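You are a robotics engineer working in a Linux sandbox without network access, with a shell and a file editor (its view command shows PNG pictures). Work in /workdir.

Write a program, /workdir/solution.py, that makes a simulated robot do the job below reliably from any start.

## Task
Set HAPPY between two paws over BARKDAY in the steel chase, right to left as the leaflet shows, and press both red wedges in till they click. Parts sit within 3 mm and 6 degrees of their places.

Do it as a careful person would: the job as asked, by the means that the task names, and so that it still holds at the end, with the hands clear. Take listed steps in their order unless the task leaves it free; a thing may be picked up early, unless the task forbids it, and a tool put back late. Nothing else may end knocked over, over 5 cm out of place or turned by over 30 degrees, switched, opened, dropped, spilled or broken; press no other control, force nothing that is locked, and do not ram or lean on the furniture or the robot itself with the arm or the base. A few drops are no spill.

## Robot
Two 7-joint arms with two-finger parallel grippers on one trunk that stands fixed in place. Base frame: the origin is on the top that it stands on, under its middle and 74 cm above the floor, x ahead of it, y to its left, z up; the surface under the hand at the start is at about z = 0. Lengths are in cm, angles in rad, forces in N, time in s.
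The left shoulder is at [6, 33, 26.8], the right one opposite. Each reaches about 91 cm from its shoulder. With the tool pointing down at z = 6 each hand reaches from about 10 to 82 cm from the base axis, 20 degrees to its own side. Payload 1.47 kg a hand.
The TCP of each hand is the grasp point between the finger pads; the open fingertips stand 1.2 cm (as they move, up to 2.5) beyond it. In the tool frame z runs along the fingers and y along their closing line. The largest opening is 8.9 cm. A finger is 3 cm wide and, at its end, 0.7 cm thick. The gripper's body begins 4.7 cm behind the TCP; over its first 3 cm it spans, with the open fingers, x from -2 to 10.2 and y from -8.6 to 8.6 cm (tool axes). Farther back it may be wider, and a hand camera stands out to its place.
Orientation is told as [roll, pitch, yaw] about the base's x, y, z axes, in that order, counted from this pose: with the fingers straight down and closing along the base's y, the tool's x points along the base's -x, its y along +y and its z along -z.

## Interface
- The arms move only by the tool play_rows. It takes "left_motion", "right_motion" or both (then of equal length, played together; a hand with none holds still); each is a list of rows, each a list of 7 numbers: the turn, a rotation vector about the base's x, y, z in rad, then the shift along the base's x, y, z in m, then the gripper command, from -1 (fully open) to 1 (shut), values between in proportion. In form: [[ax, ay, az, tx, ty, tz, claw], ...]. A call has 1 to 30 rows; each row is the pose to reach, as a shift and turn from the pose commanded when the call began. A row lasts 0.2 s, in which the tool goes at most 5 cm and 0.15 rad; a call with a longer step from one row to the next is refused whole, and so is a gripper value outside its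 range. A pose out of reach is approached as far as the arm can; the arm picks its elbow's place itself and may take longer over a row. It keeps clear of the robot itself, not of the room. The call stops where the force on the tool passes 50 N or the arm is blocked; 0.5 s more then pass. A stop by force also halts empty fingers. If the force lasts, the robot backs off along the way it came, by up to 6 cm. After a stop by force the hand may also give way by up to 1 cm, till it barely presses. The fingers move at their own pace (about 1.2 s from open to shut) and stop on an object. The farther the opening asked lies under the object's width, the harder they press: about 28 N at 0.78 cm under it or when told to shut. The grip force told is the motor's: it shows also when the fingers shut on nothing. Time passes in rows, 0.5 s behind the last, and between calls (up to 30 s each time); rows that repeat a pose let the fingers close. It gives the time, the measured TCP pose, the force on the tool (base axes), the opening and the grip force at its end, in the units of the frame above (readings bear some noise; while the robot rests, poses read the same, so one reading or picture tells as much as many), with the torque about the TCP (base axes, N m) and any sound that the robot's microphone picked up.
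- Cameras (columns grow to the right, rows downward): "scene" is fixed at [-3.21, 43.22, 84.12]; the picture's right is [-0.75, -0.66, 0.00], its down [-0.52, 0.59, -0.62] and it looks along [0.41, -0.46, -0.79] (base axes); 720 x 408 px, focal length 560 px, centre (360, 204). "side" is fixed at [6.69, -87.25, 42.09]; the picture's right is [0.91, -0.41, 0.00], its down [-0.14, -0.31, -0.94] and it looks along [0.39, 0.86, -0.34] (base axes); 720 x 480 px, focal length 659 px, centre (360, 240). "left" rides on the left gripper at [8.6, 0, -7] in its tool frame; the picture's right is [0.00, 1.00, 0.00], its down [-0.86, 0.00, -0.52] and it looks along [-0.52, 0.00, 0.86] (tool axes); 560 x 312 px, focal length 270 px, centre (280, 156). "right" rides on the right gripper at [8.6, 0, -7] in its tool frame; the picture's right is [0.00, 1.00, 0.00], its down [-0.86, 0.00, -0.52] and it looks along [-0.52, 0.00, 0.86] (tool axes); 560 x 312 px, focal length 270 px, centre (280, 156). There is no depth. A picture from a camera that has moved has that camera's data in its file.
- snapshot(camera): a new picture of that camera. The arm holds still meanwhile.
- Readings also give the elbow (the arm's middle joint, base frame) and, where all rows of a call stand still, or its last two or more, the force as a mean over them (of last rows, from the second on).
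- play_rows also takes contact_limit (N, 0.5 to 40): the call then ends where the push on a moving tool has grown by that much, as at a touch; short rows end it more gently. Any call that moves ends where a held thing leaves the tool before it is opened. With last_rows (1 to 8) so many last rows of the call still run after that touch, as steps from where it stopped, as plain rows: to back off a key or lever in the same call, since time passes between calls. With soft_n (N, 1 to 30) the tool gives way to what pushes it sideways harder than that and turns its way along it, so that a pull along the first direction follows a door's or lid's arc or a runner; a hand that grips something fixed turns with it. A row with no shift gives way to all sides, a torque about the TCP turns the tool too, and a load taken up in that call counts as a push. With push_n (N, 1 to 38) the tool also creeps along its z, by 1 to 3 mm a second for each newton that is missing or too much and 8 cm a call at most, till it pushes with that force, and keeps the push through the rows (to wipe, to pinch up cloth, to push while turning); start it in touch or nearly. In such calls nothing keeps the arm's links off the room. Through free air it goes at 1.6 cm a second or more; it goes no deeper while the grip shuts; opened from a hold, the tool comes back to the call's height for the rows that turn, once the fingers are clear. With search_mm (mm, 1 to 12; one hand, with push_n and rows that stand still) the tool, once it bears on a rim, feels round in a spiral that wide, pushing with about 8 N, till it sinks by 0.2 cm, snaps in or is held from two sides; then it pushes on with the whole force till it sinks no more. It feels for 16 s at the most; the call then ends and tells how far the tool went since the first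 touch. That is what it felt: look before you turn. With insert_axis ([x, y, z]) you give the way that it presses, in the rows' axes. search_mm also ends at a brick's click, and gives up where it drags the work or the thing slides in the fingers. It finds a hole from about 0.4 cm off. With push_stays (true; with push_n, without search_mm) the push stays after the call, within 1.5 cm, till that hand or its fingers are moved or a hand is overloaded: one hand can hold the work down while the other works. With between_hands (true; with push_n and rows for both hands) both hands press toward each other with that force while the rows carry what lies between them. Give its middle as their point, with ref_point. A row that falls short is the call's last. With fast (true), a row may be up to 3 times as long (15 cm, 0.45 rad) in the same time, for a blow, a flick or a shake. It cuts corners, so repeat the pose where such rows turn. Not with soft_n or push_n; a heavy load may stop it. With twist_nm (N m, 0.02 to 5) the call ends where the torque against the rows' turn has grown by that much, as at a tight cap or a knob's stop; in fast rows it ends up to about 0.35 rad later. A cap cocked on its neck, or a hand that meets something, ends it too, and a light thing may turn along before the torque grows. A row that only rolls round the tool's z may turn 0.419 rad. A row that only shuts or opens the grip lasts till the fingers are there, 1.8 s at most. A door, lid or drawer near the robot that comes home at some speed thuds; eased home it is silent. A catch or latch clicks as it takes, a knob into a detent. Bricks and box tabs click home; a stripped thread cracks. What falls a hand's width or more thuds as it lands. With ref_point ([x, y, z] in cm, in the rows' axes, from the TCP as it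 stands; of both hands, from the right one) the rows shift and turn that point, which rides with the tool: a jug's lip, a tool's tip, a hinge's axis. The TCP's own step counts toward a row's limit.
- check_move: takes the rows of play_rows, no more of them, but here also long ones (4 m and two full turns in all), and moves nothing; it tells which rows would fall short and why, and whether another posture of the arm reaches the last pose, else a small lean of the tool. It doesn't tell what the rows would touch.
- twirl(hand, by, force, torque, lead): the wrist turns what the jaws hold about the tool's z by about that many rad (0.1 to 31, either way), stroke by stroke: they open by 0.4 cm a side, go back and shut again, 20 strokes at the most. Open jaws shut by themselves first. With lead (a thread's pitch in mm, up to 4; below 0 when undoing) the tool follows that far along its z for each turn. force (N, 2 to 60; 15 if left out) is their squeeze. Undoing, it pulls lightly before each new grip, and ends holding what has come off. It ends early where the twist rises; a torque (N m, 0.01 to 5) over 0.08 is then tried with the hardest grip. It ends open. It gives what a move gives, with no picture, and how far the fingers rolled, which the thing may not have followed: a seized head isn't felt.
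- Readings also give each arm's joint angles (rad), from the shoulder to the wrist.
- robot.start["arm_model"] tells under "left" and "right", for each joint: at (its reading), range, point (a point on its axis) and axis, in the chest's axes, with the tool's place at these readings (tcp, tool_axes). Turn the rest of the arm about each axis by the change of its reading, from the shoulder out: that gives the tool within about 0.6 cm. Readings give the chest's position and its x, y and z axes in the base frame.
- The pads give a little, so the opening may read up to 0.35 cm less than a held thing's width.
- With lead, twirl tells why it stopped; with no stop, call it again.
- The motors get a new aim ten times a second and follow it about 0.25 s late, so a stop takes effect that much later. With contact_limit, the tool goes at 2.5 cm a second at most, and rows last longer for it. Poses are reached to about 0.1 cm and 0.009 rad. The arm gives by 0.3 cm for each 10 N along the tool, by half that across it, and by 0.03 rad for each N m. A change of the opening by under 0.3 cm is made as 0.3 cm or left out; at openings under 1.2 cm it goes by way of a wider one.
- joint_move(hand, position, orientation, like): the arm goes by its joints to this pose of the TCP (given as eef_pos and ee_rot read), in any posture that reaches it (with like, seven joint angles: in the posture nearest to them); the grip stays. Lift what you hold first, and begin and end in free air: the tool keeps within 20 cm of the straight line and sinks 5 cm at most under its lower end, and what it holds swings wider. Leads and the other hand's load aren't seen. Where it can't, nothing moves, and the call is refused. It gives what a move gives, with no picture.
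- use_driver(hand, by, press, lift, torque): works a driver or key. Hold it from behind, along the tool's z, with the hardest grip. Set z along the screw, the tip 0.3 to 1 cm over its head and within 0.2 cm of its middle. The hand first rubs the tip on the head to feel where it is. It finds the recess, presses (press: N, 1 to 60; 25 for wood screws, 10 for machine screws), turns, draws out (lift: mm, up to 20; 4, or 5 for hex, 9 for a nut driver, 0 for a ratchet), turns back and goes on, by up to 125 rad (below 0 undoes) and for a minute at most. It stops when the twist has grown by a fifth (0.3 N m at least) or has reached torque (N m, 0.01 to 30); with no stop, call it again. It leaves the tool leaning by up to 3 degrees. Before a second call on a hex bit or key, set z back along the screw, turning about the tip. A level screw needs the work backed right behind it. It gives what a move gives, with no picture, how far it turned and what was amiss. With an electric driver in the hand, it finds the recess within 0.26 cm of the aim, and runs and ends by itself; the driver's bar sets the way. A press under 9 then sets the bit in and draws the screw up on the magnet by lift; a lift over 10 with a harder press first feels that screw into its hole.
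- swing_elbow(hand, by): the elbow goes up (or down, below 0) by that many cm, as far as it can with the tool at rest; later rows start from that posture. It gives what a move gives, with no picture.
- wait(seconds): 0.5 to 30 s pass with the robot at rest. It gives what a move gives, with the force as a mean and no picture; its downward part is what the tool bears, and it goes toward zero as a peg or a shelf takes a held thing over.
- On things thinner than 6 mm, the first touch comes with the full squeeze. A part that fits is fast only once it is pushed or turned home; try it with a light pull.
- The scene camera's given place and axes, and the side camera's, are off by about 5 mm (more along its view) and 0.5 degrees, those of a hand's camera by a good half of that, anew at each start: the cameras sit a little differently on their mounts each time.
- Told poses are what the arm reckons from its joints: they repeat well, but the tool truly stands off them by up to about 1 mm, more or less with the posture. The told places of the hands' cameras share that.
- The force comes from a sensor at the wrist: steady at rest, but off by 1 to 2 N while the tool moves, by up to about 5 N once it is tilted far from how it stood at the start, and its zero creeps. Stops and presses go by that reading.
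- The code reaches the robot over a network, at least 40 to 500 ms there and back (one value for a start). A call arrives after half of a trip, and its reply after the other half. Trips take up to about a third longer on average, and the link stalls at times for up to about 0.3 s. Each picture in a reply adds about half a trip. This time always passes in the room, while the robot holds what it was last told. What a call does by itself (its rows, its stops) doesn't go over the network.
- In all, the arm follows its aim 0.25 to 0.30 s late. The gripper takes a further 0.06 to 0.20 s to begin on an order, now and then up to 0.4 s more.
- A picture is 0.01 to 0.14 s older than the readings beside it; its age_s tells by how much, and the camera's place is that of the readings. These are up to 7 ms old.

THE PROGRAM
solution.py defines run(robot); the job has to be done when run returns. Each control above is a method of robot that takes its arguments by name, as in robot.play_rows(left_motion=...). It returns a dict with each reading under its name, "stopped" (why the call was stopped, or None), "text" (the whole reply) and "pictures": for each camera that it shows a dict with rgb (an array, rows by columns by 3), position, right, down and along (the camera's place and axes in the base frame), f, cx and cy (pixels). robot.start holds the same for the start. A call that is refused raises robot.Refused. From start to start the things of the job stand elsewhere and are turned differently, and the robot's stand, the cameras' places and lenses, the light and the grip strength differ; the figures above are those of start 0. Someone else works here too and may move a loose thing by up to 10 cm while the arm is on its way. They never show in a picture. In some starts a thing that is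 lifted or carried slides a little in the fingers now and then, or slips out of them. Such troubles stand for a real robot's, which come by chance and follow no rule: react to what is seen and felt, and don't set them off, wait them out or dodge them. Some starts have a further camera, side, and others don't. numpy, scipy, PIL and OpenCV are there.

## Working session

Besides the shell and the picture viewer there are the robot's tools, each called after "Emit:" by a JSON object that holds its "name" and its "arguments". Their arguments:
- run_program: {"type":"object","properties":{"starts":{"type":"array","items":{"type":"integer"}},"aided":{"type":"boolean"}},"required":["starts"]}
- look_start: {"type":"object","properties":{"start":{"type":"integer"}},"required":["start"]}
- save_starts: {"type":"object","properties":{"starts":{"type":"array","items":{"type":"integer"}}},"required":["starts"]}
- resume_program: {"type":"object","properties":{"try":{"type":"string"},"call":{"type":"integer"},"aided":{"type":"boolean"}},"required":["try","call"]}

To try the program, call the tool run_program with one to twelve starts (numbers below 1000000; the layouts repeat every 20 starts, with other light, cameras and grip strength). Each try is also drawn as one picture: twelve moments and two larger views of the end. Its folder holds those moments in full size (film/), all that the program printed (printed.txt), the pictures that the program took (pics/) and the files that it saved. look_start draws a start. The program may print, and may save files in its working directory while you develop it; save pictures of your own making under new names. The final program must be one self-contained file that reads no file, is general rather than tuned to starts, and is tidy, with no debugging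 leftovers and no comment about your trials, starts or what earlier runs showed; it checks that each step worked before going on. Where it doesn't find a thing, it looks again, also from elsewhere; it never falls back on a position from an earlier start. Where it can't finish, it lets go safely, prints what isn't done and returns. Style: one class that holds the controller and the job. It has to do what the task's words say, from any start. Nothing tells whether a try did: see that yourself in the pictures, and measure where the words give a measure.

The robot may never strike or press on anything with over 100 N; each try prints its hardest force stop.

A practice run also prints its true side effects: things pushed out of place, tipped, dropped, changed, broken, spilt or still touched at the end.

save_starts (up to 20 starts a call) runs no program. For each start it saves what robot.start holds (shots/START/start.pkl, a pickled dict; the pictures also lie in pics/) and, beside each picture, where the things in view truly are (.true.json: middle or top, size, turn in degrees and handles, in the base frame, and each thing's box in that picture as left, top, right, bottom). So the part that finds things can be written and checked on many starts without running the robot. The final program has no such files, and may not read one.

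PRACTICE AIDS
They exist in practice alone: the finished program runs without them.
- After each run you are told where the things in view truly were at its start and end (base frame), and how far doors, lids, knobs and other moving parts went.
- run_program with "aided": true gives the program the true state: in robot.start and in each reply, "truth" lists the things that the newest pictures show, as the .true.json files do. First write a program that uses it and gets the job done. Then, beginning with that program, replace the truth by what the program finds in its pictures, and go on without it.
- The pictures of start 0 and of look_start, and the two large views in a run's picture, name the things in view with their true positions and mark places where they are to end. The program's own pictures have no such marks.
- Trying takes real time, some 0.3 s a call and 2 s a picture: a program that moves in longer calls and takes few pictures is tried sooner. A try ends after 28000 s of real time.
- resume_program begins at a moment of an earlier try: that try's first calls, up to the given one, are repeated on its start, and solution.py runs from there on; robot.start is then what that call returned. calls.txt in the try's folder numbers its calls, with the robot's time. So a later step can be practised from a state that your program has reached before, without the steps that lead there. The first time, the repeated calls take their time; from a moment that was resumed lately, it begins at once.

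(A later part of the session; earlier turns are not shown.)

```bash
cd /workdir && cat dev/drops.py tmp/loc3.py tmp/pl.py dev/plans.py
```

```text
from off import *
import re
def drops():
    out=[]
    for f in sorted(glob.glob('/workdir/runs/*/log.txt')):
        run=f.split('/')[-2]
        for m in re.finditer(r'^DROP (\w+) \[(.*?)\] (\d+)\n.*?^END (\d+)',open(f).read(),re.S|re.M):
            out.append(Record(run=run,name=m[1],point=np.array(m[2].split(),float),pics=list(range(int(m[3]),int(m[4])+1))))
    return out
def views(D):
    t,_,d=at(D.run,D.pics[0]); vs=[]
    for n in D.pics:
        d=load(f'/workdir/runs/{D.run}/{n:03d}.pkl'); v=view(t,d); v.rgb=d['pic']['rgb']; v.truth=d['truth']; vs.append(v)
    return t,vs
def crop(t,v,point,size=220,s=1.2):
    u=np.round(t.project(v,np.array(point))).astype(int)
    im=np.pad(v.rgb,((400,400),(400,400),(0,0)))[400+u[1]-size//2:400+u[1]+size//2,400+u[0]-size//2:400+u[0]+size//2][::-1,::-1]
    return cv2.resize(np.clip(im*1.25,0,255).astype(np.uint8),None,fx=s,fy=s,interpolation=cv2.INTER_CUBIC)
import sys; sys.path.insert(0,'/workdir/tmp')
from loc import *
TRUE[0]=(13.5,-8.5,1.2)
ks=[int(a) for a in sys.argv[1:]]
for k,D in enumerate(drops()):
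    if k==18 or (ks and k not in ks): continue
    t,vs=views(D); t0=time.time()
    pt=np.array(TRUE[k])+[2,-2,0] if TRUE.get(k) else D.point
    p=t.recognise(vs,D.name,pt); dt=time.time()-t0
    if p is None: print(k,None); continue
    P=p.pose
    ink=[t.inkiness(vs,P@np.block([[R,np.zeros((3,1))],[np.zeros((1,3)),1]])) for R in [frame(pitch=a,roll=b)[:3,:3] for a,b in ((0,0),(1.57,0),(-1.57,0),(0,1.57),(0,-1.57),(3.14,0))]]
    t.stock.append(p); q=t.recognise(vs,D.name,pt)
    print(k,D.name,p.name,'read' if hasattr(p,'fit') else '    ','%.2f'%p.score,P[:3,3],'up',P[2,:3],'ink',np.array(ink),'%.0fs'%dt,'| false',q and ('%.2f'%q.score,q.pose[:3,3]))
import sys; sys.path.insert(0,'/workdir/tmp')
from loc import *
TRUE[0]=(13.5,-10.5,1.2)
ks=[int(a) for a in sys.argv[1:]]
for k,D in enumerate(drops()):
    if k==18 or (ks and k not in ks): continue
    t,vs=views(D)
    for p in t.stock: p.upright=True
    pt=np.array(TRUE[k])+[2,-2,0] if TRUE.get(k) else D.point
    p=t.recognise(vs,D.name,pt)
    if p is None: print(k,None); continue
    t.stock.insert(0,p); t.map_table(vs)
    slot=t.slots[9]; t0=time.time()
    q=t.plan_relay(p,slot)
    lean = lambda P: np.round(t.polar(q.hand, P @ q.grip)[[0, 3, 4, 5]], 2)
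    print(k,p.name,p.upright,p.pose[:3,3],'up',p.pose[2,:3],'%.0fs'%(time.time()-t0),q and (q.kind,lean(p.pose),'->',q.goal[:3,3],q.goal[2,:3],lean(q.goal)))
"""offline planning of all 16 slots in each layout, from true places and the start pictures' table map"""
from off import *
def world(i, jitter=0):
    t=setter(i); th=things(i%20); t.chase=chase_truth(i)
    st=load(f'/workdir/shots/{i%20}/start.pkl')
    P=[]
    for x in th:
        n=x['name']
        if 'chase' in n: continue
        name=WEDGE if 'wedge' in n else PAW if 'paw' in n else n.split()[1].upper()
        P.append(t.piece(name,frame(*x['centre'][:2],POCKET_FLOOR+t.half_size(name)[2],np.radians(x['yaw']))))
    vs=[]
    for c in ('scene','side'):
        if c in st['pictures']:
            t.open_part=lambda v,c,shape: np.ones(shape,np.float32)
            vs.append(t.develop(c,st['pictures'][c]))
    t.cases=[]
    for side in (1,-1):
        g=[p for p in P if (p.pose[1,3]-t.chase[1,3])*side>0]
        R=frame(yaw=heading(g[0].pose)); L=apply(np.linalg.inv(R),[p.pose[:3,3] for p in g]); c=R@frame(*(L.min(0)+L.max(0))[:2]/2); t.cases.append(c)
        for x,y in product((-8.4,-4.2,0,4.2,8.4),(-3,3)):
            q=c@frame(x,y,3.56)
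            if all(apart(q,p.pose)[0]>2 for p in P): P.append(t.piece('W',q))
    for x in P:
        if x.name=='W' and sum(p.name==WEDGE for p in P)<2 and x.pose[1,3]<t.chase[1,3]: pass
    t.stock=P
    rows,cols=np.indices(t.mat_seen.shape); X=cols+MAP_CENTRE[0]-MAP_HALF[0]+.5; Y=rows-MAP_HALF[1]+.5
    t.mat_seen=(X>-5)&(np.abs(Y)<70)&~((X>t.chase[0,3]+12)&(np.abs(Y-t.chase[1,3])<22))&(Y>t.chase[1,3]-45)
    t.map_table([])
    for h in SIDE: t.arms[h].aim=t.rest_pose(h)
    return t
if __name__=='__main__':
  for i in [int(a) for a in sys.argv[1:]]:
    t=world(i); out=[]; t0=time.time()
    for k,slot in enumerate(t.slots):
        opts=''.join(str(int(t.can_set(h,None,slot,t.setting_grip(slot,f)))) for h in SIDE for f in (0,np.pi))
        if not any(p.name==slot.name for p in t.stock): out.append(f'{slot.name}[{opts}]?'); slot.seen=slot.place; continue
        try:
            q=t.plan(slot,None); t.stock=t.others(q.piece); slot.seen=slot.place
            out.append(f"{slot.name}[{opts}]"+('' if q.goal is None else '*'))
        except RuntimeError as e:
            out.append(f'{slot.name}[{opts}]FAIL'); slot.seen=slot.place
    print(i,' '.join(out),'%.0fs'%(time.time()-t0),flush=True)
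```

```bash
cd /workdir; wc -l dev/main.py; sed -n 1,420p dev/main.py
```

```text
1463 dev/main.py
"""Sets HAPPY between two paws over BARKDAY in the steel chase and locks both lines.

Lengths are in cm and a pose is a 4 x 4 matrix in the base frame.
Hand frame: at the TCP, z up the wrist, the fingers close along y, the camera is at -x.
Piece frame: in its middle, z out of its face, y toward the head of the letter.
Chase frame: on the mat under its middle, x toward the digits, y toward line 1.
"""
from collections import Counter
from contextlib import suppress
from itertools import islice, product
from types import SimpleNamespace as Record

import cv2
import numpy as np
from scipy.ndimage import gaussian_filter
from scipy.optimize import least_squares
from scipy.spatial.transform import Rotation

PAW, WEDGE = "paw", "wedge"
LINES = ((PAW, *"HAPPY", PAW), tuple("BARKDAY"))

# Width of each sort, and the outline of its mirrored face in hundredths of a cm.
SORTS = {
    "A": (2.2, "-96,-105 -52,-105 -36,-53 36,-53 52,-105 96,-105 26,105 -26,105; -23,-16 0,58 23,-16"),
    "B": (2.0, "87,105 -25,105 -46,99 -64,86 -74,67 -74,40 -69,24 -54,6 -79,-14 -87,-38 -84,-67 -70,-86"
               " -47,-99 -26,-105 87,-105; -41,-27 -33,-18 -14,-11 45,-11 45,-70 -16,-70 -35,-62 -42,-51;"
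               " 44,69 44,24 -14,24 -29,36 -31,54 -21,67"),
    "D": (2.1, "-48,90 -77,62 -90,27 -91,-21 -79,-59 -57,-84 -25,-101 12,-105 94,-105 94,105 3,105 -21,102;"
               " 48,69 48,-69 8,-69 -20,-59 -34,-44 -44,-19 -45,17 -39,41 -27,56 -10,66 6,69"),
    "E": (1.9, "80,105 -76,105 -76,68 35,68 35,20 -66,20 -66,-17 35,-17 35,-68 -80,-68 -80,-105 80,-105"),
    "F": (1.8, "79,105 -77,105 -77,69 33,69 33,6 -74,6 -74,-30 33,-30 33,-105 79,-105"),
    "H": (2.1, "-90,-105 -45,-105 -45,-14 45,-14 45,-105 90,-105 90,105 45,105 45,25 -45,25 -45,105 -90,105"),
    "K": (2.2, "-96,-105 -44,-105 27,-14 51,-30 51,-105 95,-105 95,105 51,105 51,10 -41,105 -88,105 -8,18"),
    "O": (2.2, "97,0 86,54 50,93 0,105 -50,93 -86,54 -97,0 -86,-54 -50,-93 0,-105 50,-93 86,-54;"
               " 55,0 41,51 0,71 -41,51 -55,0 -41,-51 0,-71 41,-51"),
    "P": (1.9, "-61,92 -77,75 -84,52 -82,16 -69,-9 -55,-22 -36,-31 39,-33 39,-105 84,-105 84,105 -16,105"
               " -41,102; -32,55 -14,67 38,67 38,6 -4,6 -24,11 -36,30"),
    "R": (2.0, "91,105 -30,105 -54,95 -71,81 -83,51 -79,18 -72,4 -61,-7 -44,-20 -90,-105 -43,-105 5,-28"
               " 47,-28 47,-105 91,-105; -31,56 -16,66 46,66 46,12 -14,12 -28,19 -34,31"),
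    "W": (2.7, "-121,105 -77,-105 -31,-105 0,35 31,-105 77,-105 121,105 83,105 52,-40 21,105 -21,105"
               " -52,-40 -83,105"),
    "Y": (2.1, "-92,105 -22,-18 -22,-105 22,-105 22,-18 92,105 47,105 0,25 -47,105"),
    PAW: (2.3, "-69,-68 -57,-88 -40,-96 0,-86 40,-96 57,-88 69,-68 67,-52 50,-24 22,3 0,10 -22,3 -50,-24"
               " -67,-52; -97,40 -102,31 -100,7 -84,-14 -66,-17 -56,-5 -58,21 -72,40 -86,45;"
               " 97,40 102,31 100,7 84,-14 66,-17 56,-5 58,21 72,40 86,45;"
               " -39,95 -51,80 -51,56 -39,34 -24,31 -15,37 -7,55 -13,82 -29,96;"
               " 39,95 51,80 51,56 39,34 24,31 15,37 7,55 13,82 29,96"),
    WEDGE: (1.4, "-70,-126 70,-126 70,126 -70,126"),
}
ALIKE_UPSIDE_DOWN = ("H", "O", WEDGE)
DEPTH, TYPE_HEIGHT, WEDGE_HEIGHT, RELIEF = 2.52, 2.33, 2.1, 0.15
BEVEL = (0.35, 0.55)  # width and height of the cuts at the foot of a wedge
QUARTER_TURNS = np.round(Rotation.create_group("O").as_matrix())

CASE_HALF, CASE_TOP, POCKET_FLOOR = (10.8, 6.0), 3.0, 2.4
CHASE_HALF, CHASE_TOP, CHANNEL_FLOOR = (10.02, 5.82), 1.72, 0.7
CHANNEL_END, CHANNEL_Y = 8.15, (2.4, -2.4)
MARK_X = 9.2
ARROW = "-45,-70 56,-2 -45,66"
DIGITS = ("10,55 -14,54 -40,34 -38,20 -13,29 -13,-38 -40,-40 -40,-57 37,-57 37,-40 13,-38",
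          "21,50 9,54 -16,53 -36,37 -37,21 -18,21 -2,35 11,23 8,13 -38,-36 -40,-57 38,-58 38,-38 -6,-34"
          " 25,-4 35,13 35,34")

SIDE = {"left": 1, "right": -1}
FULL_OPENING, FINGERTIP, FINGER_HALF_WIDTH = 8.9, 2.45, 1.5
FINGER = ((0, 0.72), (0.6, 0.72), (1.15, 1.3), (2.5, 1.5), (4, 2.2), (6, 3.1))  # thickness by height over the tip
CAMERA_IN_HAND = np.array([-8.6, 0.0, 7.0])
SIDE_STIFFNESS = 18.0  # N per cm
GRIP_ABOVE_FOOT = 1.22  # keeps the fingertips just over the chase when a piece stands in it
PLAY = 1.0  # by which the fingers stand wider than the piece that they take or leave
CARRY_HEIGHT = 10.5
PRESS_LIMIT = 42.0  # N
NEAREST = 23.0  # to its column that an upright hand can work at any height
SPINS = (0, 0.6, -0.6, 1.2, -1.2, 2.0, -2.0, np.pi)
LEANS = (0, 0.2, -0.2, 0.38, -0.38, 0.52, -0.52, 0.8)  # above 0 the camera goes up
ATTEMPTS = 10

# How far a fit may move a pose, in the order of the arguments of frame().
ON_A_LEVEL = (1.0, 1.0, 0, 0.3, 0, 0)
ROUGHLY_LEVEL = (1.0, 1.0, 0.4, 0.3, 0.02, 0.02)

# Rounds of the search for a stray piece, as fit_block() takes them.
COARSE = ((3.5, 500, 0.18), (2.5, 100, 0.14))
FINE = ((1.5, 30, 0.09), (0.7, 10, 0.04))

# The map of the table, in cells of 1 cm: its middle and half its size.
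MAP_CENTRE, MAP_HALF = (32.0, 0.0), (42, 80)


def frame(x=0.0, y=0.0, z=0.0, yaw=0.0, pitch=0.0, roll=0.0):
    pose = np.eye(4)
    pose[:3, :3] = Rotation.from_euler("xyz", [roll, pitch, yaw]).as_matrix()
    pose[:3, 3] = x, y, z
    return pose


def apply(pose, points):
    return np.asarray(points) @ pose[:3, :3].T + pose[:3, 3]


def heading(pose):
    return np.arctan2(pose[1, 0] - pose[0, 1], pose[0, 0] + pose[1, 1])


def turn(a, b):
    """The rotation vector that takes pose a to pose b."""
    return Rotation.from_matrix(b[:3, :3] @ a[:3, :3].T).as_rotvec()


def apart(a, b):
    """Distance and angle between two poses."""
    return np.linalg.norm(b[:3, 3] - a[:3, 3]), np.linalg.norm(turn(a, b))


def wrap(angle):
    return (angle + np.pi) % (2 * np.pi) - np.pi


class Typesetter:
    """Finds the chase and the type, sets the two lines and locks them."""

    def __init__(self, robot):
        self.robot = robot
        self.state = robot.start
        self.arms = {hand: self.arm_model(hand) for hand in SIDE}
        self.hand = "left"
        self.load = None
        self.slot = None
        self.handled = Record(name=None, pose=frame(*MAP_CENTRE))
        self.tried = Counter()

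        self.faces = {name: self.face_model(name) for name in SORTS}
        self.blocks = {name: self.block_model(name) for name in SORTS}
        self.chase_outline = self.chase_model()
        self.random = np.random.default_rng(0)
        self.mounts = {}
        self.overview = []
        self.mat_seen = np.zeros((2 * MAP_HALF[1], 2 * MAP_HALF[0]), bool)
        self.terrain = np.zeros(self.mat_seen.shape)
        self.chase = None
        self.cases = []
        self.stock = []
        self.slots = self.lay_out()

    # ------------------------------------------------------------------ the things

    @staticmethod
    def half_size(name):
        return np.array([SORTS[name][0], DEPTH, WEDGE_HEIGHT if name == WEDGE else TYPE_HEIGHT]) / 2

    def piece(self, name, pose, score=1.0, upright=True):
        """upright: it stands level and its face has been read."""
        return Record(name=name, half=self.half_size(name), pose=pose, score=score, upright=upright)

    def lay_out(self):
        """The places in the chase, in the order in which the leaflet fills them."""
        letters, wedges = [], []
        for y, names in zip(CHANNEL_Y, LINES):
            edge = CHANNEL_END
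            for name in (*names, WEDGE):
                half = self.half_size(name)
                x = (edge - CHANNEL_END) / 2 if name == WEDGE else edge - half[0]
                slot = Record(name=name, half=half, place=frame(x, y, CHANNEL_FLOOR + half[2]), seen=None, locked=False)
                (wedges if name == WEDGE else letters).append(slot)
                edge -= 2 * half[0]
        return letters + wedges

    @staticmethod
    def polygons(text, x=0.0, y=0.0):
        return [np.array([point.split(",") for point in part.split()], float) / 100 + [x, y]
                for part in text.split(";")]

    @staticmethod
    def rectangle(x, y):
        return [np.array([[-x, -y], [x, -y], [x, y], [-x, y]], float)]

    @staticmethod
    def stencil(polygons, half, scale):
        """The polygons drawn with smooth edges on the grid that flatten() uses."""
        size = np.round(2 * np.array(half) * scale).astype(int)
        fine = np.zeros(size[::-1] * 4, np.uint8)
        cv2.fillPoly(fine, [np.round(p * scale * 4 + size * 2 - 0.5).astype(np.int32) for p in polygons], 255)
        return cv2.resize(fine, tuple(size), interpolation=cv2.INTER_AREA).astype(np.float32) / 255

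    @staticmethod
    def outline(polygons, z, layer, wall, step=0.15):
        """Points and outward normals round a shape that is brighter than its ground in a picture layer.

        wall is the height of its sides where they look like its top, else None.
        """
        points, normals = [], []
        for polygon in polygons:
            corners = polygon.astype(np.float32)
            hole = any(cv2.pointPolygonTest(other.astype(np.float32), tuple(map(float, polygon[0])), False) > 0
                       for other in polygons if other is not polygon)
            sign = np.sign(cv2.contourArea(corners, True)) * (-1 if hole else 1)
            for a, b in zip(polygon, np.roll(polygon, -1, axis=0)):
                length = np.linalg.norm(b - a)
                count = max(1, round(length / step))
                points += [[*(a + (b - a) * (k + 0.5) / count), z] for k in range(count)]
                normals += [[sign * (b - a)[1] / length, -sign * (b - a)[0] / length, 0.0]] * count
        return Record(points=np.array(points), normals=np.array(normals), layer=layer, wall=wall)

    def face_model(self, name):
        polygons, half = self.polygons(SORTS[name][1]), self.half_size(name)
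        if name == WEDGE:
            return Record(polygons=polygons, layer="red", window=half[:2] + 0.7,
                          outline=self.outline(polygons, half[2], "rose", None))
        return Record(polygons=polygons, layer="ink", window=half[:2],
                      outline=self.outline(polygons, half[2], "ink", RELIEF))

    def block_model(self, name):
        """The edges of a piece's body: the two ends of each, and the normals of the two sides that meet in it."""
        x, y, z = self.half_size(name)
        if name == WEDGE:
            half = [(x, z), (x, BEVEL[1] - z), (x - BEVEL[0], -z)]
        else:
            half = [(x, z - RELIEF), (x, -z)]
        ring = np.array([(a, 0, b) for a, b in half] + [(-a, 0, b) for a, b in half[::-1]])
        ahead, caps = np.roll(ring, -1, axis=0), np.array([[0, y, 0], [0, -y, 0]])
        sides = np.cross(ahead - ring, [0, 1, 0])
        edges = [(a + caps[0], a + caps[1], n, m) for a, n, m in zip(ring, sides, np.roll(sides, 1, axis=0))]
        edges += [(a + cap, b + cap, n, cap) for cap in caps for a, b, n in zip(ring, ahead, sides)]
        return Record(ends=np.array(edges)[:, :2], normals=np.array(edges)[:, 2:])

    def chase_model(self):
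        """Outlines of the chase: its rim first, then the two arrows and the two digits."""
        rim = self.outline(self.rectangle(*CHASE_HALF), CHASE_TOP, "rose", None, step=0.4)
        arrows = [self.outline(self.polygons(ARROW, -MARK_X, y), CHASE_TOP, "rose", 0) for y in CHANNEL_Y]
        digits = [self.outline(self.polygons(digit, MARK_X, y), CHASE_TOP, "light", 0)
                  for digit, y in zip(DIGITS, CHANNEL_Y)]
        return [rim, *arrows, *digits]

    # ------------------------------------------------------------------ pictures

    def look(self, camera=None):
        camera = camera or self.hand
        return self.develop(camera, self.robot.snapshot(camera=camera)["pictures"][camera])

    def develop(self, camera, picture):
        """A picture with its camera's pose and its colour layers."""
        told = frame(*picture["position"])
        axes = np.array([picture["right"], picture["down"], picture["along"]]).T
        told[:3, :3] = Rotation.from_matrix(axes).as_matrix()
        red, green, blue = cv2.split(cv2.GaussianBlur(picture["rgb"].astype(np.float32), (0, 0), 0.6))
        rose, total = red + blue - 2 * green, red + green + blue + 20
        rosy, warm = rose / total, (red - blue) / total
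        layers = {
            "ink": 0.5 * blue - red,
            "light": green,
            "tone": np.log(red + 25),
            "rose": rose,
            "red": np.clip((rosy - 0.1) / 0.12, 0, 1),
            "mat": (rosy < -0.08) & (warm < 0.08),
            "wood": (np.abs(rosy) < 0.08) & (warm > 0.11),
            "steel": (np.abs(rosy) < 0.08) & (warm < 0.07),
            "speck": np.clip(green / (cv2.GaussianBlur(green, (0, 0), 6) + 10) - 1.1, 0, 0.5) * 2,
        }
        view = Record(told=told, pose=told @ self.mounts.get(camera, np.eye(4)), f=picture["f"],
                      centre=np.array([picture["cx"], picture["cy"]]) - 0.5, rgb=picture["rgb"],
                      layers={name: layer.astype(np.float32) for name, layer in layers.items()})
        view.layers["open"] = self.open_part(view, camera, red.shape)
        return view

    def open_part(self, view, camera, shape):
        """1 where the picture is not covered by the camera's own fingers, and not at its very rim."""
        free = np.pad(np.ones(np.subtract(shape, 2), np.float32), 1)
        opening = self.state[f"{camera}_opening"]
        tip = FINGERTIP + 0.15 if opening < 7 else 1.5
        for side in (1, -1):
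            finger = [[x, side * (opening / 2 + y), z] for x in (-1.7, 1.7)
                      for y, z in ((-0.15, -tip), (1.0, -tip), (-0.15, 5), (3.4, 5))]
            pixels = self.project(view, apply(self.measured(camera), finger))
            cv2.fillConvexPoly(free, cv2.convexHull(np.round(pixels).astype(np.int32)), 0)
        return free

    @staticmethod
    def project(view, points, camera=None):
        camera = view.pose if camera is None else camera
        local = (points - camera[:3, 3]) @ camera[:3, :3]
        return view.f * local[..., :2] / np.maximum(local[..., 2:], 0.01) + view.centre

    @staticmethod
    def sample(layer, pixels):
        columns, rows = (np.clip(np.round(pixels[..., k]), 0, layer.shape[1 - k] - 1).astype(int) for k in (0, 1))
        return layer[rows, columns]

    def flatten(self, view, plane, half, scale, *layers):
        """Picture layers as they would lie in the x-y plane of a pose, zero where they are not seen."""
        xs, ys = ((np.arange(n) + 0.5 - n / 2) / scale for n in np.round(2 * np.array(half) * scale))
        grid = np.dstack([*np.meshgrid(xs, ys), np.zeros((len(ys), len(xs)))])
        pixels = np.clip(self.project(view, apply(plane, grid)), -9, 9999).astype(np.float32)
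        seen = cv2.remap(view.layers["open"], pixels, None, cv2.INTER_NEAREST)
        return [seen * cv2.remap(view.layers[name], pixels, None, cv2.INTER_LINEAR) for name in layers]

    def find_edges(self, view, pose, outline, reach):
        """For the points of an outline that the view can show: where their edge lies in the picture."""
        points, normals = outline.points.copy(), outline.normals @ pose[:3, :3].T
        facing = np.sum((view.pose[:3, 3] - apply(pose, points)) * normals, axis=1) > 0
        points[facing, 2] -= outline.wall or 0
        world = apply(pose, points)
        pixels = self.project(view, world)
        along = self.project(view, world + 0.05 * np.cross(normals, pose[:3, 2])) - pixels
        along /= np.linalg.norm(along, axis=1, keepdims=True) + 1e-9
        across = along[:, ::-1] * [1, -1]
        across *= np.sign(np.sum((self.project(view, world + 0.05 * normals) - pixels) * across, axis=1))[:, None]

        steps = np.arange(-reach - 1.5, reach + 1.6, 0.5)
        probes = np.clip(pixels[:, None] + steps[:, None] * across[:, None], -9, 9999)
        shown = cv2.remap(view.layers["open"], probes.astype(np.float32), None, cv2.INTER_NEAREST).min(axis=1) > 0
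        if outline.wall is None:
            shown &= ~facing
        profile = np.mean([cv2.remap(view.layers[outline.layer], (probes + k * along[:, None]).astype(np.float32),
                                     None, cv2.INTER_CUBIC) for k in (-1.2, -0.4, 0.4, 1.2)], axis=0)
        fall = profile[:, :-2] - profile[:, 2:]
        rows, best = np.arange(len(fall)), fall[:, 1:-1].argmax(axis=1) + 1
        before, peak, after = (fall[rows, best + k] for k in (-1, 0, 1))
        offset = steps[best + 1] + 0.25 * (before - after) / np.minimum(before - 2 * peak + after, -1e-6)
        found = shown & (peak >= np.maximum(before, after)) & (peak > 4)
        return Record(points=points[found], pixels=(pixels + offset[:, None] * across)[found],
                      across=across[found], shown=int(shown.sum()), hits=int((found & (np.abs(offset) < 1)).sum()))

    def misfit(self, view, pose, edges, camera=None):
        """How far each edge lies from its outline point, in pixels, with strays weighted down."""
        gaps = np.concatenate([np.sum((self.project(view, apply(pose, e.points), camera) - e.pixels) * e.across, 1)
                               for e in edges])
        return gaps / (1 + (gaps / 0.5) ** 2) ** 0.35

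    def fit(self, view, pose, outlines, reaches=(3, 2, 1.5), slack=ON_A_LEVEL):
        """Moves a pose till its outlines lie on the picture's edges, within the slack of each way to move."""
        ways = np.diag(slack)[:, np.flatnonzero(slack)]
        start, values = pose, np.zeros(ways.shape[1])
        for reach in reaches:
            edges = [self.find_edges(view, pose, outline, reach) for outline in outlines]
            values = least_squares(lambda v: np.r_[self.misfit(view, start @ frame(*ways @ v), edges), v],
                                   values, max_nfev=20).x
            pose = start @ frame(*ways @ values)
        return pose, [self.find_edges(view, pose, outline, 2) for outline in outlines]

    # ------------------------------------------------------------------ finding things

    def match(self, views, plane, half, patterns, yaws, scale=3):
        """Best fit of a pattern of layers per map cell: its score and its yaw.

        patterns: (weight of each layer, polygons where they count for it, polygons where against it).
        """
        score = []
        seen = np.maximum(sum(self.flatten(view, plane, half, scale, "open")[0] for view in views), 1)
        maps = [sum(weight * self.flatten(view, plane, half, scale, layer)[0]
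                    for view in views for layer, weight in weights.items()) / seen for weights, _, _ in patterns]
        for yaw in yaws:
            spin, total = frame(yaw=yaw)[:2, :2], 0
            for image, (_, inside, outside) in zip(maps, patterns):
                masks = [self.stencil([p @ spin.T for p in part], [14.5] * 2, scale) for part in (inside, outside)]
                kernel = masks[0] / masks[0].sum() - masks[1] / masks[1].sum()
                total = total + cv2.filter2D(image, -1, kernel, borderType=cv2.BORDER_CONSTANT)
            score.append(total)
        score, best = np.max(score, axis=0), np.argmax(score, axis=0)

        found = []
        for _ in range(3):
            row, column = np.unravel_index(score.argmax(), score.shape)
            x, y = (np.array([column, row]) + 0.5) / scale - half
            pose = plane @ frame(x, y, -plane[2, 3], yaws[best[row, column]])
            found.append(Record(score=float(score[row, column]), pose=pose))
            cv2.circle(score, (int(column), int(row)), 11 * scale, -9, -1)
        return found

    def border(self, half):
        """The strips just inside and just outside a rectangle."""
        inner, edge, outer = (self.rectangle(half[0] + k, half[1] + k) for k in (-1.5, 0, 1.5))
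        return inner + edge, edge + outer

    def match_chase(self, views, plane, half):
        def marks(x):
            spots = [self.rectangle(0.5, 0.6)[0] + [x, y] for y in CHANNEL_Y]
            return spots, [self.rectangle(0.5, 1.0)[0] + [x, 0]]

        patterns = [({"steel": 0.5, "mat": -0.5}, *self.border(CHASE_HALF)),
                    ({"red": 0.6}, *marks(-MARK_X)), ({"speck": 0.6}, *marks(MARK_X))]
        level = plane @ frame(z=CHASE_TOP - plane[2, 3])
        return self.match(views, level, half, patterns, np.radians(np.arange(0, 360, 3)))[0]

    def match_cases(self, views):
        patterns = [({"wood": 1.0}, *self.border(CASE_HALF))]
        found = self.match(views, frame(*MAP_CENTRE, CASE_TOP), MAP_HALF, patterns, np.radians(np.arange(-180, 0, 3)))
        return sorted((case.pose for case in found[:2] if case.score > 0.45), key=lambda pose: -pose[1, 3])

    def fit_chase(self, view, guess, slack=ON_A_LEVEL):
        """The chase's pose if the view shows its rim and a mark near the guess, else None."""
        pose, (rim, *marks) = self.fit(view, guess, self.chase_outline, (6, 4, 2.5, 1.5), slack)
        marked = sum(mark.shown > 15 and mark.hits > 0.6 * mark.shown for mark in marks)
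        return pose if marked + (rim.hits > max(20, 0.3 * rim.shown)) > 1 and rim.hits > 10 else None

    def spot_chase(self, view, guess, slack=ON_A_LEVEL):
        """The chase's pose from one view, also if it no longer stands at the guess."""
        pose = self.fit_chase(view, guess, slack)
        if pose is None:
            pose = self.fit_chase(view, self.match_chase([view], guess, (28, 28)).pose, slack)
        return pose

    def stamps(self, view, plane, scale):
        """What each sort looks like on a level from this view: as (name, picture) pairs."""
        stamps = [(name, self.stencil(face.polygons, face.window, scale)) for name, face in self.faces.items()]
        # A wedge is red all over, so it may show with the wall that faces the camera.
        wedge, eye = self.faces[WEDGE], apply(np.linalg.inv(plane), view.pose[:3, 3])
        corners = np.vstack([wedge.polygons[0], wedge.polygons[0] + 1.3 * eye[:2] / eye[2]])
        hull = cv2.convexHull(corners.astype(np.float32))[:, 0]
        return stamps + [(WEDGE, self.stencil([hull], wedge.window, scale))]

    def read(self, view, plane, half, yaws, scale=12):
        """The pieces that stand face up on a plane, within half of its origin and at one of the yaws."""
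        hits = []
        for yaw, wedges in product(yaws, (False, True)):
            height = WEDGE_HEIGHT if wedges else TYPE_HEIGHT - RELIEF / 2
            level = plane @ frame(z=height, yaw=yaw)
            span = np.abs(frame(yaw=yaw)[:2, :2]) @ half + 2.5
            image, seen = self.flatten(view, level, span, scale, "red" if wedges else "ink", "open")
            for name, stamp in self.stamps(view, level, scale):
                if (name == WEDGE) != wedges:
```

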